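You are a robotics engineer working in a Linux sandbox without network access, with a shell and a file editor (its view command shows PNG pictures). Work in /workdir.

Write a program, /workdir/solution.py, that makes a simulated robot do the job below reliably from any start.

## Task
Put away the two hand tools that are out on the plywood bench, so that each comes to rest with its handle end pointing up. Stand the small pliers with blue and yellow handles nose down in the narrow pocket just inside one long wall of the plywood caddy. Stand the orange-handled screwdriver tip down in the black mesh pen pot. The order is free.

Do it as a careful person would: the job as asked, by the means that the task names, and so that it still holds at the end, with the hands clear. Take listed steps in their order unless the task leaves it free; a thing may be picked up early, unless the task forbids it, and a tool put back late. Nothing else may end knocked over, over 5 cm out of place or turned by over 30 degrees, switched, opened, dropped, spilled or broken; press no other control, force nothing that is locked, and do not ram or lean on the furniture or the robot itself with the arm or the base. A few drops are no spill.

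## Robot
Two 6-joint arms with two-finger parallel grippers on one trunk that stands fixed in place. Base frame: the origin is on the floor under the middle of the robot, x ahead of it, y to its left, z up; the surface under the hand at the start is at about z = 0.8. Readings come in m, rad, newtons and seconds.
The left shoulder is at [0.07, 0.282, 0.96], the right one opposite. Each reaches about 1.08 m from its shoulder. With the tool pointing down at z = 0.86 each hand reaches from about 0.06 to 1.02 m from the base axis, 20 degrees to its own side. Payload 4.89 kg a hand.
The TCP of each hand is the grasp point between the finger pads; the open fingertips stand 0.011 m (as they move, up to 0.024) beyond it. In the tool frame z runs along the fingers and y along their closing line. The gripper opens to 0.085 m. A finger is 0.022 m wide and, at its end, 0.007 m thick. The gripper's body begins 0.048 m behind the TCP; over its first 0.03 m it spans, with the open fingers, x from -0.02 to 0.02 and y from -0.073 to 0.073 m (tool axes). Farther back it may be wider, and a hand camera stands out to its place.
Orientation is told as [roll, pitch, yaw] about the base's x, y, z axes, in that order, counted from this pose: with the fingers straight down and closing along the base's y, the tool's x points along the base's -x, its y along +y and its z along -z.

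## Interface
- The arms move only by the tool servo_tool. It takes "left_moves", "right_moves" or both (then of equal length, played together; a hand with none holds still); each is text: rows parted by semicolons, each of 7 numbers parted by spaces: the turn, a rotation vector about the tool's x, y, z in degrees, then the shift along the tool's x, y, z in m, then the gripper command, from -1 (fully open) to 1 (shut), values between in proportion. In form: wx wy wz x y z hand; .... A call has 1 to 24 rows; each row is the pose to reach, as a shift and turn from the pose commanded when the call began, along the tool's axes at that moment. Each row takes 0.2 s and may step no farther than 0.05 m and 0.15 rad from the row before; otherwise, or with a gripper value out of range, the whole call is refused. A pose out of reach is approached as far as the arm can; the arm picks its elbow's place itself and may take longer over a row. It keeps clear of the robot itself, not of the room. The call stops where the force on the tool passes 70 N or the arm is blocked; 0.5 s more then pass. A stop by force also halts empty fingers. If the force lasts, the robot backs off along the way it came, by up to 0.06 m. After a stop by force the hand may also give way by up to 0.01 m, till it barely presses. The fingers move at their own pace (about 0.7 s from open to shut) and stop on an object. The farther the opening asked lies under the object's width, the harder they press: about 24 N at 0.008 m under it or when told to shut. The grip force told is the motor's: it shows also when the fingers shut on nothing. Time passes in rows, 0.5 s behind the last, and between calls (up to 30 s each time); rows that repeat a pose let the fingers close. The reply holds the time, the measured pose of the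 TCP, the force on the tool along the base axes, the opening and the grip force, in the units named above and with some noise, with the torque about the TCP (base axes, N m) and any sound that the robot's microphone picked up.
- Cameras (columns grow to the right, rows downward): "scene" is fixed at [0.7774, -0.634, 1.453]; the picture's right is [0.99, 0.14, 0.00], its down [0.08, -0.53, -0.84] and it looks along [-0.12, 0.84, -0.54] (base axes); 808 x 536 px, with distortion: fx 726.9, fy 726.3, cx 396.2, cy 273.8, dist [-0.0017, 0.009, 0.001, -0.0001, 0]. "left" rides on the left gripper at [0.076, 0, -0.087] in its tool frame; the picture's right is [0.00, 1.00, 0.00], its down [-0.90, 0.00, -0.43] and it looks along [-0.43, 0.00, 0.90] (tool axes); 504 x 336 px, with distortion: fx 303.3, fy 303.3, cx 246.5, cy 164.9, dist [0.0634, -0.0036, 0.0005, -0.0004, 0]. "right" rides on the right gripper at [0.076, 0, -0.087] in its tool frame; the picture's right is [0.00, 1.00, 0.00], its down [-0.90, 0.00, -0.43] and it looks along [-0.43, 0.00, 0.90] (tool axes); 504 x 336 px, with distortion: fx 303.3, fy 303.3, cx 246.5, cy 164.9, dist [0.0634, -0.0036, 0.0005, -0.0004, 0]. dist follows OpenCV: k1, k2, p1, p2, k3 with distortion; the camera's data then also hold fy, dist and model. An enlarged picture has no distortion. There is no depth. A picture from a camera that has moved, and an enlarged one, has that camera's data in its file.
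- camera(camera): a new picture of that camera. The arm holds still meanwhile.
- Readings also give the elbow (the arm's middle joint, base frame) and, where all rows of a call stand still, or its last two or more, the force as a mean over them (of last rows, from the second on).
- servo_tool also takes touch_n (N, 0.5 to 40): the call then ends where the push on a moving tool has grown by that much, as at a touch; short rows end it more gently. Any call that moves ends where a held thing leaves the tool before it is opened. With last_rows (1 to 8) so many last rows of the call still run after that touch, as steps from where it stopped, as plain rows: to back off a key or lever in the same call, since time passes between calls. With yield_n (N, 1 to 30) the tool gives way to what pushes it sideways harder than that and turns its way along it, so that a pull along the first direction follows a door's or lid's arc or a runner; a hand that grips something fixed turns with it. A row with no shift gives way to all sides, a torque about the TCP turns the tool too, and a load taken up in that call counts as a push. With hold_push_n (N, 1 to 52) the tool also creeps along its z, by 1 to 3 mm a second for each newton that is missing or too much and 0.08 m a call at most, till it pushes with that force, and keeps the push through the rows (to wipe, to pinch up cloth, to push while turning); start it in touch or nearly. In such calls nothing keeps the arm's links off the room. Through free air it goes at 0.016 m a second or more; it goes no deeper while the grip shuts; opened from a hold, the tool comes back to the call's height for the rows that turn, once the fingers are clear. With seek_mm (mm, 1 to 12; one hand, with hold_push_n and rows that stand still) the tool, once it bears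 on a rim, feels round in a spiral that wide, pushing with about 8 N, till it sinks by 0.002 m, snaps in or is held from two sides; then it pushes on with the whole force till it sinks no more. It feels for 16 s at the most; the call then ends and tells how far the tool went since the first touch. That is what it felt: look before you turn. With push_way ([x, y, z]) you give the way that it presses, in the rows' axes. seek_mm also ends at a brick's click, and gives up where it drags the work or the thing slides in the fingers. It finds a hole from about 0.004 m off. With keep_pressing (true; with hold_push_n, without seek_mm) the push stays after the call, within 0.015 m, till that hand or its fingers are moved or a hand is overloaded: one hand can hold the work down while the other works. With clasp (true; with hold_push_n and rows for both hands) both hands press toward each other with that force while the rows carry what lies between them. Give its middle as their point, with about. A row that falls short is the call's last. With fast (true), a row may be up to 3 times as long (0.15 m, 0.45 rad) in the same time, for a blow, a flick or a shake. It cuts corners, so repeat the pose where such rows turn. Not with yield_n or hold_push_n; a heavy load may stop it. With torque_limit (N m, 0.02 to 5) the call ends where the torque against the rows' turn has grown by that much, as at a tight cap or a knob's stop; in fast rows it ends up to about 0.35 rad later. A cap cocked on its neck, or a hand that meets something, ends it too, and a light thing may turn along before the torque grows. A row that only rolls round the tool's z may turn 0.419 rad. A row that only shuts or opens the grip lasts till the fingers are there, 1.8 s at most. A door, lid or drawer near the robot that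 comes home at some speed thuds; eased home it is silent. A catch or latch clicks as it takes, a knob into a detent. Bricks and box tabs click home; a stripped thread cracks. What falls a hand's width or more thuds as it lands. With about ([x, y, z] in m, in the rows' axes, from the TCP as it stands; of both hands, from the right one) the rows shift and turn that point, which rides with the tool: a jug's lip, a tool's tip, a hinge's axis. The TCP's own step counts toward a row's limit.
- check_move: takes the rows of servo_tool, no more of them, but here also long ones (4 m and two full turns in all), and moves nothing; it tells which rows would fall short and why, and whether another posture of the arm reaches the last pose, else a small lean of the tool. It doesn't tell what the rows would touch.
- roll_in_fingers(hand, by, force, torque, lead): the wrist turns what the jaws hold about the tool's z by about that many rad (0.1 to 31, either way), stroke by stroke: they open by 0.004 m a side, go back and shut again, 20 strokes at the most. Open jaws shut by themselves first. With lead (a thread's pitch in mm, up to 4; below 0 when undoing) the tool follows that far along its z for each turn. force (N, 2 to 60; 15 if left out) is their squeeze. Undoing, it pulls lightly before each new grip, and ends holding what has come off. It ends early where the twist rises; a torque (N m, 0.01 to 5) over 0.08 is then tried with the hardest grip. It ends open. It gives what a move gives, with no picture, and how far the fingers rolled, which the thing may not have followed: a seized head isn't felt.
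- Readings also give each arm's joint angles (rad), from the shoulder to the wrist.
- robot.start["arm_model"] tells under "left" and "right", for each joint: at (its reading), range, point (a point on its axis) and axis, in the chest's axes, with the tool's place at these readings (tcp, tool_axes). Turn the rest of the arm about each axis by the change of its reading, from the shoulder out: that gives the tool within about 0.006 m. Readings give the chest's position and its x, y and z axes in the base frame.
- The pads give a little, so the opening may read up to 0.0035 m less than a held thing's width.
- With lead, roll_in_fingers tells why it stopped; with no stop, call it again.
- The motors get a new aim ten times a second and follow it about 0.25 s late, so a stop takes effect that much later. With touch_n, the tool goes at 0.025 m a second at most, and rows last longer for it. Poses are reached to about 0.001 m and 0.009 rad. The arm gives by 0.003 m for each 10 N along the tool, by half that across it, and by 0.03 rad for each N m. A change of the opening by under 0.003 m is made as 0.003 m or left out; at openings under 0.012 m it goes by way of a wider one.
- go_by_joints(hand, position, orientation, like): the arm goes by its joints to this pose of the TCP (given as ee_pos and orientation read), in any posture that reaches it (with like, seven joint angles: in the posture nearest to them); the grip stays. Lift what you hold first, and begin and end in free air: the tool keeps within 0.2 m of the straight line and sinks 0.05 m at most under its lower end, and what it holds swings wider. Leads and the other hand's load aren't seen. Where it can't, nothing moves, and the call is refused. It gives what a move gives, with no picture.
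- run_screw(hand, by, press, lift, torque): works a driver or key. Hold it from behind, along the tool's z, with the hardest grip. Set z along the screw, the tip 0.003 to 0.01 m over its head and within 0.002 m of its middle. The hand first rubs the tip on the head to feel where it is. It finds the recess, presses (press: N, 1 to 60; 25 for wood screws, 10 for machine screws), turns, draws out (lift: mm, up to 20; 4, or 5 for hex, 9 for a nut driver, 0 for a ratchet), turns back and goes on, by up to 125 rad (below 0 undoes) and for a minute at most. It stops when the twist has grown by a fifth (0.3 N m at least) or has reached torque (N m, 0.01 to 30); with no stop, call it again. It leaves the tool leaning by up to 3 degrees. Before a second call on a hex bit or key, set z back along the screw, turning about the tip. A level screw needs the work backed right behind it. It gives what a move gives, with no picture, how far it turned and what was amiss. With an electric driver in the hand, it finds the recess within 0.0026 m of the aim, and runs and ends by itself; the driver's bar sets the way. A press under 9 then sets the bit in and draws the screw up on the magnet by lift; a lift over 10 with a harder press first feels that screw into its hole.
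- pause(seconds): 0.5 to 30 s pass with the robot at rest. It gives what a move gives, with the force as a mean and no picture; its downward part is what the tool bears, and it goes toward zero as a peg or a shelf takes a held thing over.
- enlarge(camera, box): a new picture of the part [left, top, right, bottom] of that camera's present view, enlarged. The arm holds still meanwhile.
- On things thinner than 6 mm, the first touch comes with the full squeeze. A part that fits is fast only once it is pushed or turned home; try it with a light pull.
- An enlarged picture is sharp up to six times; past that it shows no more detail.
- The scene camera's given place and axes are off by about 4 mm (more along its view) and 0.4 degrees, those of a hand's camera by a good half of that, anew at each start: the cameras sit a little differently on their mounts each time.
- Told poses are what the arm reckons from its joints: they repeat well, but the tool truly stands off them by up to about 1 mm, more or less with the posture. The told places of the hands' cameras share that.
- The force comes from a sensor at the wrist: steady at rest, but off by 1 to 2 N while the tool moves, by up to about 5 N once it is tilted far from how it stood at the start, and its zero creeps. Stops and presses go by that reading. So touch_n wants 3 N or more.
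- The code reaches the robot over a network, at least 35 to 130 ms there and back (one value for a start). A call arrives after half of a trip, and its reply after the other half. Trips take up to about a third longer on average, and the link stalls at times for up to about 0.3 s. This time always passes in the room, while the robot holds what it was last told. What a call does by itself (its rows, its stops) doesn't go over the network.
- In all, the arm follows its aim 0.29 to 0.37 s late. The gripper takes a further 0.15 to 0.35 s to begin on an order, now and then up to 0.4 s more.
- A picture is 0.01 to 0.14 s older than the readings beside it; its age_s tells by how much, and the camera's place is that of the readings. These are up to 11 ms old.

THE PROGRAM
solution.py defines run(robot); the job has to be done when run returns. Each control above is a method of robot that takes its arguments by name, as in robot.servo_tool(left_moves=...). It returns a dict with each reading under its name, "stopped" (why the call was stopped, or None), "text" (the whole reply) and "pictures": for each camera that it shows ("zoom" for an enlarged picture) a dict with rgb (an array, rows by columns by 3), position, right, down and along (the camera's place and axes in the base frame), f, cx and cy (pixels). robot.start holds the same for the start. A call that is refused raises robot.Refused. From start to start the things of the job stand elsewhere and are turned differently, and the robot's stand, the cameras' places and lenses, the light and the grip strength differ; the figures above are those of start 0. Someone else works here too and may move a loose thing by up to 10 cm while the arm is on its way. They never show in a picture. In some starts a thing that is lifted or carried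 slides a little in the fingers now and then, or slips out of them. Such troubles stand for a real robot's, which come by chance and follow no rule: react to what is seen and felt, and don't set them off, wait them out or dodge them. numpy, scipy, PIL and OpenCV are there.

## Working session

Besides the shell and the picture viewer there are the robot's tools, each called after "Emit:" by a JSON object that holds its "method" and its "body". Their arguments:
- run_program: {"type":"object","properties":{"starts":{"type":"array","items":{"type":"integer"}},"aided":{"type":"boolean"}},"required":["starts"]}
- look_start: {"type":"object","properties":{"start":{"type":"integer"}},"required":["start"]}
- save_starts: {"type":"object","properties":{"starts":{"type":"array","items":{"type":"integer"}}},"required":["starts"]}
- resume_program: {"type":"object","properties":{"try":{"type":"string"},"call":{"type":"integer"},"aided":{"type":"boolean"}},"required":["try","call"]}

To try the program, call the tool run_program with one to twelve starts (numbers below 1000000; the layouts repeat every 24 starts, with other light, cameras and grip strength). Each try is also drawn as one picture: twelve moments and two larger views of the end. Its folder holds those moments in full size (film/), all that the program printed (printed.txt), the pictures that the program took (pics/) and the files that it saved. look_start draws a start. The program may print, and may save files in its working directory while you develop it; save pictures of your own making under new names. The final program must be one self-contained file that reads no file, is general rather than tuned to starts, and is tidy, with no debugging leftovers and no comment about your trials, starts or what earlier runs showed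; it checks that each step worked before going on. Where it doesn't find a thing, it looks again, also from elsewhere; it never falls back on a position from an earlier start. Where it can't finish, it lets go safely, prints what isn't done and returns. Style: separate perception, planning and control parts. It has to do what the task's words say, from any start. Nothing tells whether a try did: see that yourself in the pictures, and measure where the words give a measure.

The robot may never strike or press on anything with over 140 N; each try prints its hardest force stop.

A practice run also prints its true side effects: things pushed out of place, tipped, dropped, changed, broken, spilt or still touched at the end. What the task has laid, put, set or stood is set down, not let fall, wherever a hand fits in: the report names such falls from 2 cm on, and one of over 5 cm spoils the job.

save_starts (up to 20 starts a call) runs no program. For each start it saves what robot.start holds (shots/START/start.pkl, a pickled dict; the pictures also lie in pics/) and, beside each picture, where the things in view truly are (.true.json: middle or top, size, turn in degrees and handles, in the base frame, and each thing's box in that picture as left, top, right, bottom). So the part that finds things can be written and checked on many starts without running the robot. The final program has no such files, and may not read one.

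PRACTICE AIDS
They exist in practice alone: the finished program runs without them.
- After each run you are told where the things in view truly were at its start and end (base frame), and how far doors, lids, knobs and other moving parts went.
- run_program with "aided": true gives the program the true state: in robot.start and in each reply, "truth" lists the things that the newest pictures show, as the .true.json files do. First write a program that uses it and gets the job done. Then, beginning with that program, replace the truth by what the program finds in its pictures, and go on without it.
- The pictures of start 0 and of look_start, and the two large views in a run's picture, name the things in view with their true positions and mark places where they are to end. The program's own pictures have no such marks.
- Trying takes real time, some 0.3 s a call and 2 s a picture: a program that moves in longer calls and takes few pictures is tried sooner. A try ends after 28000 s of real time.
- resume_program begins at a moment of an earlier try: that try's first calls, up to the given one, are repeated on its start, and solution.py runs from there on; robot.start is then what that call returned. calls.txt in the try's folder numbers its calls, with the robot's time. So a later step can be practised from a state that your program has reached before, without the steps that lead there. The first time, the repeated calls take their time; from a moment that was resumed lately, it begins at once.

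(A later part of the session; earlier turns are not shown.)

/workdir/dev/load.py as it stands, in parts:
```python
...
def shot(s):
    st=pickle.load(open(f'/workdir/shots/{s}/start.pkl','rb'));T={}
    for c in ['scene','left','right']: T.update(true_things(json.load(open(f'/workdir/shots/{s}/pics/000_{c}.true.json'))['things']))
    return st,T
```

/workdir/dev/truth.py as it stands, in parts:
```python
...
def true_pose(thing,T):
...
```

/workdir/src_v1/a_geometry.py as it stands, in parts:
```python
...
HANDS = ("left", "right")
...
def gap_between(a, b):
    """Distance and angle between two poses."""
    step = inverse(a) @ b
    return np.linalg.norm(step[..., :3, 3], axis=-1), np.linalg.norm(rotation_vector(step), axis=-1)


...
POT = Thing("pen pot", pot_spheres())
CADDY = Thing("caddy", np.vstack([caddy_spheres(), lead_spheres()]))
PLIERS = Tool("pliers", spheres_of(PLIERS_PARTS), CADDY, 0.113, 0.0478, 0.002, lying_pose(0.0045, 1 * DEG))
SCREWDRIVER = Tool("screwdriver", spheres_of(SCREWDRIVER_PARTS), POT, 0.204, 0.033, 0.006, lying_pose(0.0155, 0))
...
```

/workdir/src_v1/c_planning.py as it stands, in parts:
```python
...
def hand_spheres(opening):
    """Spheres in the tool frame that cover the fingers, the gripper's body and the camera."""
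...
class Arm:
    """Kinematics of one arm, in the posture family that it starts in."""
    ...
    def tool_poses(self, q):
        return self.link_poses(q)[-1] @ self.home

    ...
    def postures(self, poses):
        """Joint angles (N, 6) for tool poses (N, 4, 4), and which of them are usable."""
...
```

```bash
cd /workdir && cat src/d_control.py dev/wrap.py dev/rec.py dev/load.py dev/truth.py dev/t4.py
```

```text
# ======================================================================================
# Control
# ======================================================================================

class Setback(Exception):
    """A step did not work out; the job goes on from a fresh look at the bench."""


class Body:
    """The robot's readings, moves and pictures."""

    ROWS, SETTLING_ROWS = 22, 2

    def __init__(self, robot):
        self.robot, self.readings = robot, robot.start
        self.arms = {hand: Arm(robot.start, hand) for hand in HANDS}
        self.asked_opening = dict.fromkeys(HANDS, FULL_OPENING)
        self.bench_colours = {}

    def pose(self, hand):
        return read_pose(self.readings, hand)

    def opening(self, hand):
        return self.readings[hand + "_opening"]

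    def is_holding(self, hand):
        return self.asked_opening[hand] == 0 and self.opening(hand) > 0.004

    def spheres(self, hand):
        arm = self.arms[hand]
        centres, radii, _ = arm.spheres(np.array(self.readings[hand + "_joint angles"])[None, arm.joints])
        return np.vstack([np.c_[centres[0], radii], moved_spheres(self.pose(hand), hand_spheres(self.opening(hand)))])

    def view(self, camera):
        view = View(self.robot.camera(camera=camera)["pictures"][camera], self.bench_colours.get(camera))
        self.bench_colours[camera] = view.bench_colour
        return view.behind(np.vstack([self.spheres(hand) for hand in HANDS]))

    def send(self, hand, poses, **options):
        """One call that takes the hand through the poses. Returns why it was stopped, if it was."""
        steps = inverse(self.pose(hand)) @ poses
        rows = np.c_[rotation_vector(steps) / DEG, steps[:, :3, 3],
                     np.full(len(steps), 1 - 2 * self.asked_opening[hand] / FULL_OPENING)]
        text = ";".join(" ".join(f"{value:.5f}" for value in row) for row in rows)
        try:
            self.readings = self.robot.servo_tool(**{hand + "_moves": text}, **options)
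        except self.robot.Refused as refusal:
            raise Setback(f"the {hand} hand's move was refused: {refusal}") from refusal
        return self.readings["stopped"]

    def follow(self, hand, path, step=0.03, **options):
        """Take the hand along a path, by at most step a row. Returns why it was stopped, if it was."""
        path = np.concatenate([self.pose(hand)[None], path])
        distance, angle = gap_between(path[:-1], path[1:])
        progress = np.r_[0, np.cumsum(np.maximum(distance / step, angle / min(0.12, 12 * step)) + 1e-6)]
        poses = []
        for goal in np.linspace(0, progress[-1], int(np.ceil(progress[-1])) + 1)[1:]:
            i = min(np.searchsorted(progress, goal, "right"), len(path) - 1)
            poses.append(between(path[i - 1], path[i], (goal - progress[i - 1]) / (progress[i] - progress[i - 1])))
        for first in range(0, len(poses), self.ROWS):
            rows = poses[first:first + self.ROWS]
            stopped = self.send(hand, np.array(rows + rows[-1:] * self.SETTLING_ROWS), **options)
            if stopped:
                return stopped
            distance, angle = gap_between(self.pose(hand), rows[-1])
            if distance > 0.006 or angle > 0.04:
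                return "it fell short of its goal"
        return None

    def move(self, hand, path, step=0.03, **options):
        """Like follow, for a move that has to get through."""
        stopped = self.follow(hand, path, step, **options)
        if stopped:
            raise Setback(f"the {hand} hand's move ended early: {stopped}")

    def set_opening(self, hand, opening):
        self.asked_opening[hand] = opening
        self.send(hand, self.pose(hand)[None])


class Job:
    """Puts the tools away, looking before and after each step."""

    ATTEMPTS = 6

    def __init__(self, robot):
        self.body = Body(robot)
        self.poses = {}
        self.clutter = np.zeros((0, 4))
        self.wall = shift(2 * X)
        self.carried = {}       # hand: (tool, its pose in the hand's frame)

    def space(self, hand, without=None):
        things = [moved_spheres(pose, thing.spheres) for thing, pose in self.poses.items() if thing is not without]
        others = [swollen(self.body.spheres(other), 0.02) for other in HANDS if other != hand]
        return Space(self.body.arms[hand], things + others + [self.clutter], self.wall)

    def is_done(self, tool):
        return tool in self.poses and tool.home in self.poses and is_home(tool, self.poses[tool], self.poses[tool.home])

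    # Looking round

    def take_up(self, hand, viewpoint):
        """Bring an empty hand to a viewpoint. Returns whether there was a way."""
        start, goal = self.body.pose(hand), viewing_pose(self.body.arms[hand], viewpoint)
        if max(gap_between(start, goal)) < 0.01:
            return True
        path, _ = plan_route(self.space(hand), start, goal, self.body.opening(hand))
        if path is not None:
            self.body.move(hand, path)
        return path is not None

    def park(self):
        for hand in HANDS:
            if not self.take_up(hand, VIEWPOINTS[0]):
                raise Setback(f"the {hand} hand has no clear way back")

    def recognise(self, views):
        fits = {thing: find_on_bench(thing, views) for thing in (CADDY, POT)}
        for tool in TOOLS:
            found = [find_on_bench(tool, views)]
            if fits[tool.home]:
                found.append(find_among(tool, seats(tool, fits[tool.home].pose), views))
            fits[tool] = max(filter(None, found), key=lambda fit: fit.support, default=None)
        self.poses = {thing: fit.pose for thing, fit in fits.items() if fit}
        if CADDY in self.poses:
            self.wall = self.poses[CADDY] @ shift(CADDY_X[1] * X)

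    def survey(self):
        """Find the tools, their homes and the clutter, from more viewpoints while one of them is missing."""
        self.park()
        scene, views = self.body.view("scene"), [self.body.view(hand) for hand in HANDS]
        if CADDY not in self.poses:
            self.recognise(views + [scene])
        for viewpoint in VIEWPOINTS[1:]:
            views += [self.body.view(hand) for hand in HANDS if self.take_up(hand, viewpoint)]
            self.recognise(views + [scene])
            if len(self.poses) == len(APPEARANCES):
                break
        self.clutter = find_clutter(views, [moved_spheres(pose, thing.spheres) for thing, pose in self.poses.items()])
        self.park()

    # Taking a tool

    def choose_pick(self, tool):
        targets = seats(tool, self.poses[tool.home])
        starts = {hand: self.body.pose(hand) for hand in HANDS}
        pick = plan_pick({hand: self.space(hand, tool) for hand in HANDS}, starts, tool, self.poses[tool], targets,
                         entry_height(tool))
        if pick is None:
            raise Setback(f"no clear way to take the {tool.name} to the {tool.home.name}")
        return pick

    def look_closely(self, hand, tool, pose, tolerance):
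        """The tool's pose as the hand's camera sees it, if it still is where it was."""
        fit = find_again(tool, pose, [self.body.view(hand)])
        if fit is None or displacement(tool.spheres, pose, fit.pose) > tolerance:
            raise Setback(f"the {tool.name} is not where it was seen before")
        return fit.pose

    def take(self, tool):
        """Grip the tool and lift it. Returns the hand."""
        pick = self.choose_pick(tool)
        hand, grip, body = pick.hand, pick.grip, self.body
        body.set_opening(hand, grip.opening)
        body.move(hand, pick.route)
        pose = self.poses[tool] = self.look_closely(hand, tool, pick.pose, 0.02)
        if pick_clearance(self.space(hand, tool), tool, pose, grip) < -0.003:
            raise Setback(f"too little room round the {tool.name}")
        before, on, _ = pick_poses(pose, grip)
        stopped = body.follow(hand, [before, on], 0.005, touch_n=5)
        if gap_between(body.pose(hand), on)[0] > 0.004:
            raise Setback(f"the hand did not get to the {tool.name}: {stopped}")
        self.look_closely(hand, tool, pose, 0.012)
        self.carried[hand] = tool, inverse(body.pose(hand)) @ pose
        body.set_opening(hand, 0)
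        if abs(body.opening(hand) - tool.width) > 0.004:
            body.set_opening(hand, grip.opening)
            raise Setback(f"the fingers did not close on the handle of the {tool.name}")
        del self.poses[tool]
        self.lift(hand)
        return hand

    def lift(self, hand):
        """Straight up, until the hand and its load hang free."""
        tool, held = self.carried[hand]
        poses = shift(np.arange(0.03, 0.14, 0.01)[:, None] * Z) @ self.body.pose(hand)
        free = self.space(hand).clearance(poses, tool.width, load_of(tool, held))
        self.body.move(hand, poses[[np.argmax(free > 0.001)]], 0.01)

    # Putting it in

    def look_at_load(self, hand, views):
        tool, held = self.carried[hand]
        fit = find_in_hand(tool, self.body.pose(hand), held, views) if self.body.is_holding(hand) else None
        if fit is None:
            raise Setback(f"the {tool.name} is no longer held as it was gripped")
        self.carried[hand] = tool, inverse(self.body.pose(hand)) @ fit.pose
        return fit.pose

    def look_before_lowering(self, hand):
        """Update where the load and its home are. Returns the load's pose.

        The pocket leaves the pliers only 2 mm a side, so one camera measures both and its own error cancels.
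        """
        tool, _ = self.carried[hand]
        views = [self.body.view(camera) for camera in ([hand] if tool is PLIERS else [*HANDS, "scene"])]
        pose = self.look_at_load(hand, views)
        views = [view.behind(moved_spheres(pose, tool.spheres)) for view in views]
        if tool is PLIERS:
            fit = find_pocket(self.poses[CADDY], views[0])
        else:
            fit = find_again(POT, self.poses[POT], views) or find_on_bench(POT, views)
        if fit is None:
            raise Setback(f"the {tool.home.name} is not in sight")
        self.poses[tool.home] = fit.pose
        return pose

    def carry(self, hand, targets, height):
        """Bring the load above the best of the target poses. Returns that one's number."""
        tool, held = self.carried[hand]
        number, path = plan_carry(self.space(hand), self.body.pose(hand), tool, held, targets, height)
        if path is None:
            raise Setback(f"no clear way to carry the {tool.name}")
        self.body.move(hand, path)
        return number

    def insert(self, hand):
        """Line the load up above its home and lower it in stages until it stands on the floor there."""
        body, (tool, _) = self.body, self.carried[hand]
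        heights = (entry_height(tool), 0.018, -0.006)
        stage, number = 0, self.carry(hand, seats(tool, self.poses[tool.home]), heights[0])
        for _ in range(14):
            pose = self.look_before_lowering(hand)
            targets = seats(tool, self.poses[tool.home])
            goal = targets[number] @ inverse(self.carried[hand][1])
            height = pose[2, 3] - targets[number, 2, 3]
            error = displacement(tool.spheres, pose, shift(height * Z) @ targets[number])
            if error > 0.025 or self.space(hand).clearance(goal[None], tool.width)[0] < -0.001:
                if stage:
                    self.lift(hand)
                stage, number = 0, self.carry(hand, targets, heights[0])
                continue
            stage += error < tool.play * (2 - stage)
            path = shift(np.outer([height, heights[stage]], Z)) @ goal
            touched = body.follow(hand, path, 0.001 if stage == 2 else 0.005, touch_n=3.5)
            if not body.is_holding(hand):
                raise Setback(f"the {tool.name} left the fingers")
            left_to_go = body.pose(hand)[2, 3] - goal[2, 3]
            if left_to_go < 0.007:
                return
            if touched:
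                stage = int(left_to_go < heights[1])
                body.move(hand, [shift(0.008 * Z) @ body.pose(hand)], 0.005)
        raise Setback(f"the {tool.name} would not go into the {tool.home.name}")

    def release(self, hand):
        """Open a little, draw back, and open wide."""
        tool, held = self.carried.pop(hand)
        self.poses[tool] = self.body.pose(hand) @ held
        self.body.set_opening(hand, max(self.body.opening(hand), tool.width) + RELEASE_PLAY)
        self.body.move(hand, place_poses(self.body.pose(hand), 0)[-1:], 0.01)

    def put_away(self, tool):
        for thing in (tool, tool.home):
            if thing not in self.poses:
                raise Setback(f"the {thing.name} was not found")
        hand = self.take(tool)
        self.look_at_load(hand, [self.body.view(hand)])
        self.insert(hand)
        self.release(hand)

    # After a setback

    def lay_down(self, hand):
        """Lower the load onto a free part of the bench, or else where it is, and let go."""
        tool, _ = self.carried[hand]
        try:
            self.lift(hand)
            self.carry(hand, spare_places(tool), 0.03)
        except Setback as setback:
            print(setback)
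        if self.body.is_holding(hand):
            pose = self.body.pose(hand)
            self.body.follow(hand, [shift((BENCH_Z - pose[2, 3]) * Z) @ pose], 0.003, touch_n=3.5)
            self.release(hand)

    def recover(self):
        """Leave both hands empty and out from among the things."""
        for hand in HANDS:
            if self.body.is_holding(hand):
                self.lay_down(hand)
            self.carried.pop(hand, None)
            pose = self.body.pose(hand)
            if pose[2, 3] < BENCH_Z + 0.13:
                self.body.follow(hand, [shift(0.06 * unit(Z - pose[:3, 2])) @ pose], 0.01)

    def do(self):
        """Work until both tools are seen in their homes or the attempts are used up."""
        attempts = dict.fromkeys(TOOLS, 0)
        for _ in range(len(TOOLS) * self.ATTEMPTS + 2):
            try:
                self.survey()
                tools = [tool for tool in TOOLS if not self.is_done(tool) and attempts[tool] < self.ATTEMPTS]
                if not tools:
                    return
                attempts[tools[0]] += 1
                self.put_away(tools[0])
            except Setback as setback:
                print(setback)
                with contextlib.suppress(Setback):
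                    self.recover()


def run(robot):
    job = Job(robot)
    job.do()
    for tool in TOOLS:
        done = job.is_done(tool)
        print(f"{'Done' if done else 'NOT done'}: the {tool.name} in the {tool.home.name}.")


# ---- dev wrapper ----
import pickle as _pk, time as _tm, traceback as _tb
np.set_printoptions(precision=4, suppress=True, linewidth=160)
_LOG = []
_REC = []
def _log(*a):
    _LOG.append(" ".join(str(x) for x in a))
def _short(p):
    return f"{np.round(p[:3,3],4)} z{np.round(p[:3,2],3)} y{np.round(p[:3,1],3)}"
class _Spy:
    def __init__(self, robot):
        self._r = robot; self.start = robot.start; self.Refused = robot.Refused
        _REC.append(("start", {}, robot.start))
    def __getattr__(self, name):
        f = getattr(self._r, name)
        def call(**k):
            try:
                r = f(**k)
            except self.Refused as e:
                _log("   REFUSED", name, e); raise
            _REC.append((name, k, r))
            if name == "servo_tool":
                h = "left" if "left_moves" in k else "right"
                _log(f"   [{len(_REC)-1}] t={r['t']:.1f} {h} rows={k[h+'_moves'].count(';')+1} pos={np.round(r[h+'_ee_pos'],4)} open={r[h+'_opening']} F={r[h+'_contact_force']} stop={r['stopped']}", 'SOUND' if 'sound' in r['text'].lower() else '')
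            else:
                _log(f"   [{len(_REC)-1}] {name} {k}")
            return r
        return call
def _wrap_fit(name):
    f = globals()[name]
    def g(*a, **k):
        t = _tm.process_time(); r = f(*a, **k)
        what = getattr(a[0], "name", "")
        _log(f"  {name} {what}:", "None" if r is None else f"sup={r.support:.2f} ext={r.extent:.2f} {_short(r.pose)}", f"({_tm.process_time()-t:.1f}s)")
        return r
    globals()[name] = g
for _n in ("find_on_bench", "find_among", "find_again", "find_in_hand", "find_pocket"):
    _wrap_fit(_n)
def _wrap_method(name):
    f = getattr(Job, name)
    def g(self, *a, **k):
        _log(f"{name}", [getattr(x, "name", x) for x in a if isinstance(x, (str, Thing))])
        t = _tm.process_time()
        try:
            r = f(self, *a, **k)
        except Setback as e:
            _log(f" SETBACK in {name}: {e}"); raise
        if isinstance(r, Pick):
            _log(f"  pick {r.hand} cost={r.cost:.2f} pen={r.grip.penalty:.2f} open={r.grip.opening:.3f} grip={_short(r.grip.in_tool)} ({_tm.process_time()-t:.1f}s)")
        return r
    setattr(Job, name, g)
for _n in ("survey", "choose_pick", "take", "carry", "insert", "release", "lay_down", "recover", "lift"):
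    if hasattr(Job, _n): _wrap_method(_n)
_run = run
def run(robot):
    try:
        _run(_Spy(robot))
    except Exception:
        _log(_tb.format_exc()); print(_tb.format_exc())
    finally:
        if not globals().get("_REPLAY"):
            open("log.txt", "w").write("\n".join(_LOG) + "\n")
            _pk.dump(_REC, open("rec.pkl", "wb"))
exec(open('/workdir/dev/load.py').read())
exec(open('/workdir/dev/vis.py').read())
class Fake:
    Refused=ValueError
    def __init__(s,start): s.start=start
class Rec:
    def __init__(s,name):
        s.R=pickle.load(open(f'/workdir/runs/{name}/rec.pkl','rb'));s.start=s.R[0][2]
        s.arms={h:Arm(s.start,h) for h in HANDS};s.bench={}
        for i,(n,k,r) in enumerate(s.R):
            if n=='camera' and k['camera'] not in s.bench: s.bench[k['camera']]=View(r['pictures'][k['camera']]).bench_colour
    def readings(s,i):
        while 'left_ee_pos' not in s.R[i][2]: i-=1
        return s.R[i][2]
    def view(s,i):
        n,k,r=s.R[i];c=k['camera'];v=mkview(r['pictures'][c],s.arms,s.readings(i),s.bench[c]);v.cam=c;v.i=i;return v
    def cams(s,a,b): return [i for i in range(a,min(b+1,len(s.R))) if s.R[i][0]=='camera']
    def truth(s,a,b=None):
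        T={}
        for i in range(a,(b or a)+1):
            t=s.R[i][2].get('truth')
            if t: T.update(true_things(t['things'] if isinstance(t,dict) else t))
        return T
    def job(s,i):
        j=Job(Fake(s.start));j.body.readings=s.readings(i);return j
    def surveys(s):
        """lists of picture numbers that start with a scene picture followed by left,right"""
        out=[]
        for i,(n,k,r) in enumerate(s.R):
            if n=='camera' and k['camera']=='scene' and i+2<len(s.R) and s.R[i+1][1].get('camera')=='left' and s.R[i+2][1].get('camera')=='right':
                L=[i,i+1,i+2];j=i+3
                while j+1<len(s.R) and s.R[j+1][0]=='camera' and s.R[j][0]=='servo_tool' and read_pose(s.R[j][2],s.R[j+1][1]['camera'])[2,3]>1.1: L.append(j+1);j+=2
                out.append(L)
        return out
def topview(job,extra=(),name='dev/m1.png',size=900):
    im=np.full((size,size,3),255,np.uint8);k=size/1.1
    def px(p): return int((0.55-p[1])*k),int((1.25-p[0])*k)
    for sp in job.clutter[np.argsort(job.clutter[:,2])]:
        c=int(np.clip((sp[2]-0.8)/0.1,0,1)*255);cv2.circle(im,px(sp),int(sp[3]*k),(255-c,100,c),-1)
    for t,p in job.poses.items():
        for sp in moved_spheres(p,t.spheres): cv2.circle(im,px(sp),max(1,int(sp[3]*k)),(0,120,0),-1)
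    for S in extra:
        for sp in S: cv2.circle(im,px(sp),max(1,int(sp[3]*k)),(0,0,0),1)
    if name: cv2.imwrite('/workdir/'+name,im)
    return im
def ev(v,c=None):
    e=v.evidence
    if c: return np.uint8(255*np.dstack([e[c]]*3))
    return np.uint8(255*np.clip(np.dstack([e['blue']+0.4*e['dark'],e['yellow']+0.4*e['dark'],np.maximum(e['orange'],e['yellow'])+0.4*e['dark']]),0,1))
def crop(v,point,half,items=(),size=220,gain=1.2,evid=None,text=''):
    px,d=v.project(np.array([point]));k=v.f*half/max(d[0],0.05);s=size/(2*k)
    M=np.array([[s,0,size/2-s*px[0,0]],[0,s,size/2-s*px[0,1]]])
    im=np.uint8(np.clip(v.rgb[...,::-1]*gain,0,255)) if evid is None else ev(v,evid or None)
    im=cv2.warpAffine(im,M,(size,size),flags=cv2.INTER_CUBIC)
    for thing,pose in items:
        for colour,p,n,dd in outline(thing,pose,v,np.zeros(2)):
            for q in (p+0.5*n)*s+M[:,2]: cv2.circle(im,(int(q[0]),int(q[1])),0,(0,255,0) if colour in('dark','caddy') else (0,0,255) if colour in ('blue','lit') else (255,0,255),-1)
    cv2.putText(im,text,(3,12),0,0.4,(0,0,255),1)
    return im
import pickle,json,time,sys,os
sys.path.insert(0,'/workdir/dev')
from mont import montage
for f in ['src/a_geometry.py','src/b_perception.py','src/c_planning.py','src/d_control.py','dev/truth.py']:
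    if os.path.exists('/workdir/'+f): exec(compile(open('/workdir/'+f).read(),f,'exec'))
np.set_printoptions(precision=4,suppress=True,linewidth=160)
def shot(s):
    st=pickle.load(open(f'/workdir/shots/{s}/start.pkl','rb'));T={}
    for c in ['scene','left','right']: T.update(true_things(json.load(open(f'/workdir/shots/{s}/pics/000_{c}.true.json'))['things']))
    return st,T
def true_things(things):
    return {t['name']:t for t in things}
def true_pose(thing,T):
    if thing is PLIERS:
        t=T['small pliers'];h=T['pliers handle'];yaw=np.radians(t['yaw'])
        if abs(t['tilt'])<20:
            p=np.array(h['pivot']);return shift([p[0],p[1],p[2]-0.036])@turn(Z,yaw-np.pi/2)
        return None
    if thing is SCREWDRIVER:
        t=T['cross screwdriver'];c=np.array(t['centre']);yaw=np.radians(t['yaw']);a=np.array([np.cos(yaw),np.sin(yaw),0])
        p=c+0.102*a
        return shift([p[0],p[1],BENCH_Z])@turn(Z,yaw+np.pi)@SCREWDRIVER.lying
    if thing is POT:
        c=T['pen pot']['centre'];return shift([c[0],c[1],BENCH_Z])
    if thing is CADDY:
        if 'front pocket of the caddy' in T:
            c=T['front pocket of the caddy']['top'];return shift([c[0],c[1],BENCH_Z])
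        c=T['laptop']['centre'];return shift([c[0]+0.363,c[1]+0.3545,BENCH_Z])
def box_pts(c,h,top):
    g=lattice(np.arange(c[0]-h[0],c[0]+h[0]+1e-4,0.005),np.arange(c[1]-h[1],c[1]+h[1]+1e-4,0.005),np.arange(top,0.8,-0.01))
    return g
def true_clutter(caddy):
    o=caddy[:3,3]-[0.917,0.018,0]
    P=np.vstack([box_pts(o+[0.66,0.28,0],[0.045,0.03],0.832),box_pts(o+[0.86,0.3,0],[0.0125,0.0125],0.897),box_pts(o+[0.9,0.385,0],[0.035,0.035],0.895),box_pts(o+[0.99,0.38,0],[0.035,0.035],0.895),box_pts(o+[0.554,-0.337,0],[0.109,0.155],0.817)])
    return with_radius(P,0.003)
exec(open('/workdir/dev/rec.py').read())
import glob
def true_any(thing,T):
    """(a point on the tool, axis)"""
    if thing is PLIERS:
        c=np.array(T['small pliers']['centre']);return c,None
    t=T['cross screwdriver'];c=np.array(t['centre']);return c,unit(np.array(t['handles'][0])-c)
_simpler=simpler
def simpler(tool,resting,loose):
    r=_simpler(tool,resting,loose)
    def d(f):
        if f is None: return 'None'
        c,ax=true_any(tool,T);m=transform(f.pose,np.array([[0,0,tool.length/2]]))[0]
        return f"{f.support:.2f} e={np.round((m-c)*1000).astype(int)} lean={np.degrees(np.arccos(f.pose[2,2])):.0f}"+('' if ax is None else f" a={np.degrees(np.arccos(np.clip(ax@f.pose[:3,2],-1,1))):.0f}")
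    print(f"   {tool.name[:6]} {'R' if r is resting else 'L'} rest: {d(resting)} | loose: {d(loose)}")
    return r
_fob=find_on_bench
def find_on_bench(thing,views):
    f=_fob(thing,views)
    if thing not in TOOLS: print('  ',thing.name,f and (round(f.support,2),err(thing,f.pose,true_pose(thing,T))[[0,1,5]]),end='\n' if thing is POT else '')
    return f
for d in sys.argv[1:]:
    name,*ks=d.split(':');r=Rec(name);S=r.surveys()
    for k in map(int,ks):
        L=S[k][:5];V=[r.view(i) for i in L];T=r.truth(0,L[-1]);t=time.time();print(name,k,L[0]);find_all(V)
```

View /workdir/start0/pics/000_scene.png

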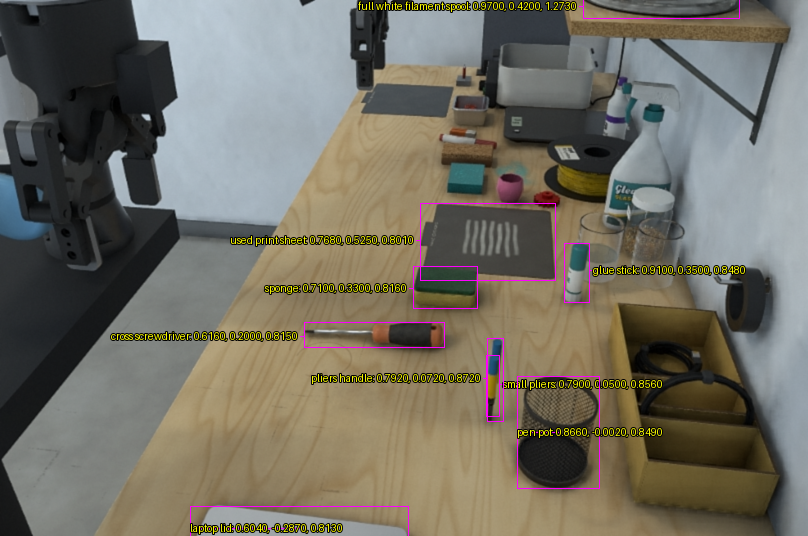

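```bash
cd /workdir && ls runs && cut -c1-190 runs/009_start24/log.txt | head -120
```

```text
002_start1
004_start2
005_start4
006_start2
007_start24
007_start25
007_start27
007_start28
007_start29
007_start31
007_start33
007_start35
007_start39
007_start43
007_start45
007_start46
008_start0
009_start24
009_start25
009_start27
009_start28
009_start29
009_start31
009_start33
009_start35
009_start39
009_start43
009_start45
009_start46
survey []
   [1] t=3.0 left rows=11 pos=[0.4343 0.3401 1.2119] open=0.0853 F=[-1.1, 0.3, 1.0] stop=None 
   [2] t=6.0 right rows=11 pos=[ 0.4345 -0.3399  1.212 ] open=0.0853 F=[0.6, 0.1, -0.6] stop=None 
   [3] camera {'camera': 'scene'}
   [4] camera {'camera': 'left'}
   [5] camera {'camera': 'right'}
  find_on_bench caddy: sup=0.58 ext=6.51 [0.968  0.0636 0.8   ] z[ 0. -0.  1.] y[-0.001  1.     0.   ] (1.1s)
  find_on_bench pen pot: sup=0.46 ext=1.60 [ 0.8671 -0.0045  0.8   ] z[-0. -0.  1.] y[0.126 0.992 0.   ] (0.8s)
  find_on_bench pliers: sup=0.72 ext=1.12 [0.7915 0.0561 0.8   ] z[-0. -0.  1.] y[-0.106 -0.994 -0.   ] (1.1s)
  find_among pliers: None (0.0s)
  find_on_bench screwdriver: sup=0.71 ext=1.50 [0.5154 0.1916 0.8155] z[0.999 0.05  0.   ] y[-0.05   0.999 -0.   ] (0.7s)
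  find_among screwdriver: None (0.0s)
   [6] t=13.1 left rows=11 pos=[0.6482 0.1939 1.1383] open=0.0853 F=[-0.8, 1.2, 0.0] stop=None 
   [7] camera {'camera': 'left'}
   [8] t=16.2 right rows=11 pos=[ 0.6471 -0.1941  1.1389] open=0.0853 F=[-1.4, -0.4, 0.1] stop=None 
   [9] camera {'camera': 'right'}
  find_on_bench caddy: sup=0.55 ext=10.73 [0.9664 0.0648 0.8   ] z[-0. -0.  1.] y[0.001 1.    0.   ] (1.5s)
  find_on_bench pen pot: None (1.0s)
  find_on_bench pliers: sup=0.73 ext=1.78 [0.7903 0.0565 0.8   ] z[-0. -0.  1.] y[0.097 0.995 0.   ] (0.7s)
  find_among pliers: None (0.0s)
  find_on_bench screwdriver: sup=0.77 ext=2.51 [0.5141 0.1964 0.8155] z[1.    0.023 0.   ] y[-0.023  1.    -0.   ] (0.4s)
   [10] t=22.3 left rows=8 pos=[0.496  0.257  1.1535] open=0.0853 F=[0.1, 1.0, -0.9] stop=None 
   [11] camera {'camera': 'left'}
   [12] t=24.8 right rows=8 pos=[ 0.4957 -0.2566  1.1538] open=0.0853 F=[-2.2, -0.1, -0.1] stop=None 
   [13] camera {'camera': 'right'}
  find_on_bench caddy: sup=0.55 ext=10.53 [0.9666 0.0649 0.8   ] z[-0. -0.  1.] y[0. 1. 0.] (1.9s)
  find_on_bench pen pot: None (1.5s)
  find_on_bench pliers: sup=0.73 ext=1.85 [0.7909 0.0565 0.8   ] z[-0. -0.  1.] y[0.084 0.996 0.   ] (1.0s)
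  find_among pliers: None (0.0s)
  find_on_bench screwdriver: sup=0.77 ext=3.14 [0.5134 0.1988 0.8155] z[1.    0.009 0.   ] y[-0.009  1.    -0.   ] (0.6s)
   [14] t=33.0 left rows=10 pos=[0.4335 0.3397 1.2121] open=0.0853 F=[-0.7, 0.2, 0.7] stop=None 
   [15] t=35.9 right rows=10 pos=[ 0.4345 -0.3396  1.2112] open=0.0853 F=[0.3, 0.4, -0.1] stop=None 
take ['pliers']
choose_pick ['pliers']
  pick left cost=2.54 pen=0.16 open=0.072 grip=[-0.009   0.      0.1027] z[ 0.719  0.    -0.695] y[ 0. -1.  0.] (1.5s)
   [16] t=38.7 left rows=1 pos=[0.4336 0.3396 1.2121] open=0.0724 F=[-1.1, 0.3, 0.8] stop=None 
   [17] t=44.2 left rows=24 pos=[0.7281 0.0734 0.952 ] open=0.0724 F=[-0.7, -0.4, 2.2] stop=None 
   [18] t=45.5 left rows=3 pos=[0.7422 0.0606 0.941 ] open=0.0724 F=[-0.8, -0.3, 2.1] stop=None 
   [19] camera {'camera': 'left'}
  find_again pliers: sup=0.86 ext=0.26 [0.7927 0.0548 0.8   ] z[-0. -0.  1.] y[0.099 0.995 0.   ] (0.0s)
   [20] t=49.3 left rows=14 pos=[0.7842 0.055  0.9025] open=0.0724 F=[-1.5, -0.4, 2.8] stop=None 
   [21] camera {'camera': 'left'}
  find_again pliers: sup=0.81 ext=0.24 [0.7924 0.0552 0.8   ] z[-0. -0.  1.] y[0.128 0.992 0.   ] (0.0s)
   [22] t=51.6 left rows=1 pos=[0.7846 0.0552 0.9028] open=0.0481 F=[-0.9, -0.5, 2.1] stop=None 
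lift ['left']
   [23] t=53.6 left rows=6 pos=[0.7844 0.0551 0.9323] open=0.0481 F=[-0.8, -0.5, 0.9] stop=None 
   [24] camera {'camera': 'left'}
  find_in_hand pliers: sup=0.76 ext=0.21 [0.7942 0.0548 0.8266] z[-0.013 -0.047  0.999] y[0.101 0.994 0.048] (0.1s)
insert ['left']
carry ['left']
   [25] t=56.6 left rows=10 pos=[0.9573 0.0762 0.9864] open=0.0481 F=[-1.2, -0.1, 1.3] stop=None 
   [26] camera {'camera': 'left'}
  find_in_hand pliers: sup=0.77 ext=0.22 [0.9645 0.063  0.8816] z[0.016 0.08  0.997] y[ 0.002  0.997 -0.08 ] (0.0s)
  find_pocket : sup=0.74 ext=1.24 [0.9688 0.0648 0.7991] z[ 0. -0.  1.] y[0.005 1.    0.   ] (0.0s)
   [27] t=58.3 left rows=4 pos=[0.9599 0.0756 0.9832] open=0.0481 F=[-1.3, -0.5, 2.0] stop=None 
   [28] camera {'camera': 'left'}
  find_in_hand pliers: sup=0.77 ext=0.21 [0.9689 0.0616 0.8791] z[-0.002  0.089  0.996] y[ 0.003  0.996 -0.089] (0.0s)
  find_pocket : sup=0.77 ext=1.21 [0.9688 0.0649 0.7995] z[ 0. -0.  1.] y[0.007 1.    0.   ] (0.0s)
   [29] t=62.0 left rows=14 pos=[0.9598 0.0756 0.926 ] open=0.0481 F=[-0.9, -0.1, 1.7] stop=None 
   [30] camera {'camera': 'left'}
  find_in_hand pliers: sup=0.73 ext=0.22 [0.9682 0.0617 0.822 ] z[0.003 0.085 0.996] y[ 0.006  0.996 -0.085] (0.1s)
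  find_pocket : sup=0.78 ext=1.19 [0.9688 0.0647 0.7985] z[ 0.    -0.001  1.   ] y[0.007 1.    0.001] (0.0s)
   [31] t=67.6 left rows=24 pos=[0.9605 0.0755 0.9064] open=0.0481 F=[-1.2, -0.2, 3.0] stop=stopped in row 24 (left hand): the force on the tool changed by as much as was asked; the commande
release ['left']
   [32] t=68.9 left rows=1 pos=[0.9605 0.0755 0.9064] open=0.0567 F=[-1.4, -0.2, 2.4] stop=None 
   [33] t=71.3 left rows=8 pos=[0.9306 0.0799 0.9462] open=0.0567 F=[-1.0, -0.4, 1.9] stop=None 
survey []
   [34] t=76.9 left rows=24 pos=[0.4335 0.3395 1.2099] open=0.0567 F=[-1.2, 1.0, 0.9] stop=None 
   [35] camera {'camera': 'scene'}
   [36] camera {'camera': 'left'}
   [37] camera {'camera': 'right'}
   [38] t=80.3 left rows=11 pos=[0.648  0.1954 1.1384] open=0.0567 F=[-0.9, 1.3, -0.2] stop=None 
   [39] camera {'camera': 'left'}
   [40] t=83.4 right rows=11 pos=[ 0.6481 -0.1948  1.138 ] open=0.0853 F=[-1.6, -0.5, -0.4] stop=None 
   [41] camera {'camera': 'right'}
  find_on_bench caddy: sup=0.50 ext=10.13 [0.9662 0.0638 0.8   ] z[-0. -0.  1.] y[-0.003  1.     0.   ] (1.4s)
  find_on_bench pen pot: sup=0.45 ext=2.78 [ 0.8653 -0.0043  0.8   ] z[-0. -0.  1.] y[0.292 0.956 0.   ] (1.0s)
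  find_on_bench pliers: sup=0.51 ext=1.75 [0.9704 0.0732 0.8   ] z[0. 0. 1.] y[-0.026  1.    -0.   ] (1.4s)
  find_among pliers: sup=0.57 ext=1.80 [0.9703 0.0603 0.7993] z[0.004 0.13  0.992] y[-0.004  0.992 -0.13 ] (0.2s)
  find_on_bench screwdriver: sup=0.74 ext=2.52 [0.5143 0.1914 0.8155] z[0.999 0.053 0.   ] y[-0.053  0.999 -0.   ] (0.4s)
  find_among screwdriver: None (0.0s)
   [42] t=91.2 left rows=11 pos=[0.4346 0.3398 1.2128] open=0.0567 F=[-1.3, 0.1, 0.6] stop=None 
   [43] t=94.2 right rows=11 pos=[ 0.4345 -0.3398  1.2116] open=0.0853 F=[0.4, 0.0, 0.3] stop=None 
take ['screwdriver']
choose_pick ['screwdriver']
  pick left cost=2.72 pen=2.17 open=0.059 grip=[-0.0115  0.      0.156 ] z[ 0.996  0.    -0.087] y[-0.  1.  0.] (2.4s)
   [44] t=98.2 left rows=1 pos=[0.4347 0.3398 1.2128] open=0.0597 F=[-1.5, 0.3, 0.9] stop=None 
   [45] t=102.4 left rows=17 pos=[0.6702 0.1997 0.8801] open=0.0597 F=[-0.6, 0.9, -0.5] stop=None 
   [46] camera {'camera': 'left'}
  find_again screwdriver: sup=0.97 ext=0.39 [0.5126 0.2006 0.8155] z[1.    0.018 0.   ] y[-0.018  1.    -0.   ] (0.0s)
   [47] t=106.1 left rows=14 pos=[0.6692 0.2036 0.8277] open=0.0597 F=[-0.4, 0.6, 0.1] stop=None 
   [48] camera {'camera': 'left'}
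  find_again screwdriver: sup=0.93 ext=0.34 [0.5123 0.2003 0.8155] z[1.    0.021 0.   ] y[-0.021  1.    -0.   ] (0.0s)
   [49] t=108.5 left rows=1 pos=[0.6692 0.2035 0.8281] open=0.0335 F=[-1.3, 0.7, 2.8] stop=None 
lift ['left']
   [50] t=110.5 left rows=6 pos=[0.6688 0.2039 0.8579] open=0.0335 F=[-0.5, 0.7, -1.5] stop=None 
   [51] camera {'camera': 'left'}
  find_in_hand screwdriver: sup=0.92 ext=0.32 [0.5114 0.1985 0.8471] z[ 0.999  0.044 -0.005] y[-0.043  0.997  0.061] (0.0s)
insert ['left']
carry ['left']
   [52] t=114.8 left rows=17 pos=[ 0.8999 -0.0129  1.0704] open=0.0335 F=[-1.8, -0.1, 1.7] stop=None 
   [53] camera {'camera': 'left'}
   [54] camera {'camera': 'right'}
   [55] camera {'camera': 'scene'}
  find_in_hand screwdriver: sup=0.64 ext=1.02 [ 0.8727 -0.0095  0.9131] z[ 0.253 -0.038  0.967] y[ 0.16   0.987 -0.003] (1.2s)
  find_again pen pot: sup=0.50 ext=0.98 [ 0.8684 -0.0046  0.8   ] z[-0. -0.  1.] y[0.563 0.826 0.   ] (0.1s)
   [56] t=121.4 left rows=21 pos=[ 0.9011 -0.0111  0.9801] open=0.0335 F=[-1.8, 0.3, 2.0] stop=None 
   [57] camera {'camera': 'left'}
   [58] camera {'camera': 'right'}
   [59] camera {'camera': 'scene'}
  find_in_hand screwdriver: sup=0.69 ext=0.93 [ 0.8645 -0.0019  0.8269] z[ 0.307 -0.08   0.948] y[0.157 0.987 0.032] (1.2s)
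  find_again pen pot: sup=0.49 ext=0.83 [ 0.8689 -0.0025  0.8   ] z[-0.  0.  1.] y[0.859 0.512 0.   ] (0.1s)
   [60] t=128.6 left rows=24 pos=[ 0.9024 -0.0078  0.9651] open=0.0335 F=[-2.1, 0.3, 2.3] stop=None 
   [61] t=131.1 left rows=13 pos=[ 0.9019 -0.0081  0.9589] open=0.0335 F=[-1.9, 0.3, 3.9] stop=stopped in row 10 (left hand): the force on the tool changed by as much as was asked; the comma
release ['left']
   [62] t=132.5 left rows=1 pos=[ 0.9019 -0.0081  0.959 ] open=0.0416 F=[-2.2, 0.4, 2.9] stop=None 
   [63] t=134.8 left rows=8 pos=[0.8644 0.0073 0.9884] open=0.0416 F=[-1.6, 0.4, 2.3] stop=None 
survey []
   [64] t=140.0 left rows=22 pos=[0.4353 0.3424 1.2105] open=0.0416 F=[-1.3, 0.4, 0.6] stop=None 
   [65] camera {'camera': 'scene'}
```

```bash
cd /workdir && cat dev/t2.py dev/t_plan.py dev/vis.py dev/mont.py; python - <<'E'
exec(open('dev/load.py').read())
for s in range(24):
    st,T=shot(s)
    o=[]
    for t in (CADDY,POT,PLIERS,SCREWDRIVER):
        try:
            p=true_pose(t,T)
            o.append(f"{t.name[:5]} {np.round(p[:2,3],2)}"+(f" yaw{np.degrees(np.arctan2(p[1,1],p[0,1])):.0f}" if t is PLIERS else f" dir{np.degrees(np.arctan2(p[1,2],p[0,2])):.0f}" if t is SCREWDRIVER else ''))
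        except Exception as e: o.append(t.name+' ?')
    print(s,*o)
E
```

```text
exec(open('/workdir/dev/rec.py').read())
TH={t.name:t for t in APPEARANCES}
def getjob(name):
    r=Rec(name);P,cl,wall,i=pickle.load(open(f'/tmp/{name}.pkl','rb'));j=r.job(i);j.poses={TH[n]:p for n,p in P.items()};j.clutter=cl;j.wall=wall;return j
def diag(j,tool):
    pose=j.poses[tool];targets=seats(tool,j.poses[tool.home]);height=entry_height(tool)
    for hand in HANDS:
        sp=j.space(hand,tool);rows=[]
        for v,g in itertools.product(like_poses(tool,pose),grips(tool,pose)):
            free=pick_clearance(sp,tool,v,g);pc=place_costs(sp,tool,inverse(g.in_tool),targets,height)
            ro=go=None
            if free>0.001 and np.isfinite(pc.min()):
                b,on,l=pick_poses(v,g)
                ro=plan_route(sp.beside(moved_spheres(pose,tool.spheres)),j.body.pose(hand),b,g.opening)[1]
                go=plan_route(sp,l,(shift(height*Z)@targets@g.in_tool)[pc.argmin()],tool.width,load_of(tool,inverse(g.in_tool)))[1]
            rows.append((round(np.degrees(np.arccos(-g.in_tool[2,2]))),round(g.opening,3),round(free*1000,1),round(pc.min(),1),ro and round(ro,1),go and round(go,1)))
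        print(tool.name,hand,[tuple(float(x) if x is not None else None for x in r) for r in rows][:: 1 if tool is PLIERS else 5])
if __name__=='__main__':
  for name,tool in [('009_start25',PLIERS),('009_start45',PLIERS),('009_start25',SCREWDRIVER),('009_start39',SCREWDRIVER)]:
    print(name);diag(getjob(name),tool)
exec(open('/workdir/dev/load.py').read())
for s in range(24):
    st,T=shot(s);arms={h:Arm(st,h) for h in HANDS}
    P={t:true_pose(t,T) for t in (PLIERS,SCREWDRIVER,POT,CADDY)}
    wall=P[CADDY]@shift([CADDY_X[1],0,0]);cl=true_clutter(P[CADDY])
    o=f'{s:2d}'
    for tool in TOOLS:
        t0=time.time();sp={}
        for h in HANDS:
            oa=arms['left' if h=='right' else 'right'];c,r,_=oa.spheres(oa.postures(parking_pose(oa)[None])[0])
            sp[h]=Space(arms[h],[cl,np.c_[c[0],r+0.02]]+[moved_spheres(P[t],t.spheres) for t in P if t is not tool],wall)
        tg=seats(tool,P[tool.home])
        p=plan_pick(sp,tool,P[tool],tg,entry_height(tool))
        if p is None: o+=' | NONE'
        else:
            G=p.grip.in_tool;poses=pick_poses(p.pose,p.grip);pc=place_costs(sp[p.hand],tool,tg[0],G,entry_height(tool));k=pc.argmin()
            pp=place_poses(tg[0][k]@G,entry_height(tool))
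            q=arms[p.hand].postures(np.array([poses[2],pp[0]]))[0]
            o+=f" | {p.hand:5s} slant {np.arccos(-G[2,2])/DEG:3.0f} top {int(G[2,0]>0)} op {p.grip.opening:.3f} cost {p.cost:.1f} free {sp[p.hand].clearance(poses,p.grip.opening).min():.3f} {sp[p.hand].clearance(pp,tool.width+0.008).min():.3f} q7 {q[0,5]:5.2f} {q[1,5]:5.2f} {time.time()-t0:.1f}s"
        if tool is PLIERS: P[PLIERS]=tg[0][0]
    print(o,flush=True)
def robot_spheres(arms,readings,own=None):
    out=[]
    for h in HANDS:
        q=np.array(readings[h+'_joint angles'])[arms[h].joints]
        c,r,_=arms[h].spheres(q[None]);out.append(np.c_[c[0],r])
        hs=hand_spheres(readings[h+'_opening']);out.append(moved_spheres(read_pose(readings,h),hs))
    return np.vstack(out)
def mkview(pic,arms,readings,bench=None):
    v=View(pic,bench).behind(robot_spheres(arms,readings));v.rgb=pic['rgb']
    if 'dist' in pic:
        K=lambda fy:np.array([[v.f,0,v.centre[0]],[0,fy,v.centre[1]],[0,0,1]])
        v.rgb=cv2.undistort(np.ascontiguousarray(pic['rgb']),K(pic['fy']),np.array(pic['dist']),None,K(v.f))
    return v
def draw(v,items,gain=1.3,crop=None,size=(378,252),text=''):
    im=np.uint8(np.clip(v.rgb[...,::-1]*gain,0,255)).copy()
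    im[(v.blocked<9)]=im[(v.blocked<9)]*0.7+np.array([40,0,40])
    for thing,pose in items:
        for colour,px,n,d in outline(thing,pose,v,np.zeros(2)):
            im[px[:,1].astype(int),px[:,0].astype(int)]=(0,255,0) if colour in('dark','caddy') else (0,0,255) if colour in ('blue','lit') else (255,0,255)
    if crop is not None:
        b=v.box_round(crop)
        if b: im=im[b[1]:b[3],b[0]:b[2]]
    im=cv2.resize(im,size,interpolation=cv2.INTER_AREA if im.shape[1]>size[0] else cv2.INTER_NEAREST);cv2.putText(im,text,(4,14),0,0.45,(0,0,255),1)
    return im
def err(thing,a,b):
    if thing is PLIERS:
        b=min([b,b@turn(Z,np.pi)],key=lambda x:gap_between(a,x)[1])
    m=thing.spheres[:,:3].mean(0)[None] if thing is not CADDY else np.array([[0,0,0.066]])
    d=(transform(a,m)-transform(b,m))[0]*1000
    rv=rotation_vector(a@inverse(b))/DEG
    if thing is POT: rv*=0
    if thing is SCREWDRIVER: rv=np.cross(b[:3,2],a[:3,2])/DEG
    return np.r_[d,rv].round(1)
import sys,cv2,numpy as np
def montage(ims,cols,w=None):
    if w: ims=[cv2.resize(i,(w,int(i.shape[0]*w/i.shape[1])),interpolation=cv2.INTER_AREA if w<i.shape[1] else cv2.INTER_CUBIC) for i in ims]
    H=max(i.shape[0] for i in ims);W=max(i.shape[1] for i in ims)
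    rows=(len(ims)+cols-1)//cols
    o=np.zeros((rows*H,cols*W,3),np.uint8)
    for k,i in enumerate(ims):
        o[(k//cols)*H:(k//cols)*H+i.shape[0],(k%cols)*W:(k%cols)*W+i.shape[1]]=i
    return o
if __name__=='__main__':
    out=sys.argv[1];cols=int(sys.argv[2]);w=int(sys.argv[3])
    ims=[]
    for f in sys.argv[4:]:
        i=cv2.imread(f); cv2.putText(i,f[-28:],(4,14),0,0.45,(0,0,255),1); ims.append(i)
    cv2.imwrite(out,montage(ims,cols,w or None))
0 caddy [0.97 0.07] pen p [ 0.87 -0.  ] plier [0.79 0.06] yaw-95 screw [0.51 0.2 ] dir2
1 caddy [1.02 0.07] pen p [ 0.75 -0.02] plier [ 0.84 -0.09] yaw-11 screw [0.9  0.17] dir87
2 caddy [0.92 0.02] pen p [ 0.79 -0.13] plier [ 0.69 -0.13] yaw101 screw [0.79 0.13] dir-117
3 caddy [0.92 0.07] pen p [0.61 0.05] plier [ 0.52 -0.04] yaw57 screw [0.88 0.2 ] dir170
4 caddy [0.92 0.02] pen p [ 0.73 -0.11] plier [0.46 0.07] yaw153 screw [0.84 0.14] dir-99
5 caddy [ 1.02 -0.03] pen p [ 0.91 -0.15] plier [ 0.67 -0.18] yaw-57 screw [0.74 0.05] dir-35
6 caddy [0.92 0.02] pen p [0.82 0.04] plier [ 0.78 -0.07] yaw134 screw [0.66 0.09] dir-168
7 caddy [ 0.97 -0.03] pen p [ 0.81 -0.2 ] plier [ 0.65 -0.1 ] yaw-138 screw [ 0.75 -0.03] dir-177
8 caddy [0.92 0.02] pen p [ 0.84 -0.08] plier [0.55 0.02] yaw-65 screw [0.64 0.21] dir-173
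9 caddy [0.92 0.02] pen p [ 0.53 -0.07] plier [0.56 0.02] yaw-100 screw [ 0.8  -0.01] dir102
10 caddy [0.97 0.02] pen p [ 0.7  -0.11] plier [ 0.7  -0.02] yaw-168 screw [0.8  0.17] dir-152
11 caddy [0.97 0.02] pen p [ 0.63 -0.  ] plier [ 0.61 -0.14] yaw-150 screw [0.73 0.13] dir-17
12 caddy [ 0.92 -0.03] pen p [ 0.83 -0.12] plier [ 0.61 -0.14] yaw120 screw [0.68 0.12] dir10
13 caddy [0.92 0.07] pen p [ 0.78 -0.08] plier [0.46 0.18] yaw-43 screw [0.81 0.29] dir-92
14 caddy [0.97 0.02] pen p [ 0.8  -0.09] plier [ 0.54 -0.06] yaw97 screw [0.75 0.14] dir-138
15 caddy [0.92 0.02] pen p [ 0.83 -0.01] plier [0.37 0.04] yaw35 screw [0.81 0.3 ] dir-100
16 caddy [0.92 0.02] pen p [ 0.56 -0.1 ] plier [0.58 0.07] yaw71 screw [ 0.82 -0.06] dir123
17 caddy [0.97 0.02] pen p [ 0.83 -0.15] plier [0.56 0.06] yaw-41 screw [0.81 0.04] dir-157
18 caddy [1.02 0.07] pen p [ 0.76 -0.06] plier [0.75 0.15] yaw63 screw [0.77 0.08] dir172
19 caddy [0.97 0.07] pen p [0.89 0.15] plier [0.67 0.03] yaw45 screw [ 0.73 -0.  ] dir82
20 caddy [1.02 0.07] pen p [0.93 0.04] plier [0.54 0.18] yaw108 screw [0.62 0.03] dir101
21 caddy [1.02 0.07] pen p [ 0.82 -0.05] plier [0.62 0.08] yaw-128 screw [0.97 0.12] dir135
22 caddy [0.97 0.07] pen p [0.84 0.11] plier [0.71 0.04] yaw-178 screw [ 0.76 -0.02] dir90
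23 caddy [0.97 0.02] pen p [ 0.75 -0.02] plier [0.51 0.04] yaw28 screw [0.81 0.13] dir-177
```

```bash
cd /workdir && python - <<'E'
exec(open('dev/load.py').read())
st,T=shot(0)
for h in HANDS:
    a=Arm(st,h);print(h,a.limits.tolist(),a.at)
    rng=np.random.default_rng(0);q=a.at+rng.normal(0,0.4,(200,6));P=a.tool_poses(q);q2,ok=a.postures(P)
    print(np.abs(q2-q)[ok].max(),gap_between(a.tool_poses(q2),P)[0][ok].max(),len(hand_spheres(0.05)),sum(len(r) for _,r in a.links))
print({k:(v.get('centre') or v.get('top'),v.get('size')) for k,v in T.items()})
E
python -c "import scipy;print(scipy.__version__)"
```

```text
left [[-2.96706, 2.96706], [-1.65806, 1.95477], [0.03491, 2.86234], [-1.15192, 4.76475], [-2.96706, 2.96706], [-3.05433, 3.05433]] [-0.0747  0.0899  1.439   1.5291  1.571  -0.0749]
0.0005100852445717452 3.541226664550889e-05 61 36
right [[-2.96706, 2.96706], [-1.65806, 1.95477], [0.03491, 2.86234], [-1.15192, 4.76475], [-2.96706, 2.96706], [-3.05433, 3.05433]] [ 0.1456 -0.0113  1.4004  1.3895  1.5712  0.145 ]
1.0672704401779665 2.462918043104102e-05 61 36
{'small pliers': ([0.79, 0.05, 0.856], [0.033, 0.012, 0.113]), 'cross screwdriver': ([0.616, 0.2, 0.815], [0.204, 0.034, 0.031]), 'pen pot': ([0.866, -0.002, 0.849], [0.08, 0.08, 0.098]), 'sponge': ([0.71, 0.33, 0.816], None), 'full white filament spool': ([0.97, 0.42, 1.273], [0.2, 0.2, 0.066]), 'laptop lid': ([0.604, -0.287, 0.813], None), 'laptop': ([0.604, -0.287, 0.805], [0.31, 0.218, 0.01]), 'pliers handle': ([0.792, 0.072, 0.872], None), 'glue stick': ([0.91, 0.35, 0.848], [0.025, 0.024, 0.097]), 'used print sheet': ([0.768, 0.525, 0.801], [0.245, 0.234, 0.002])}
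1.16.1
```

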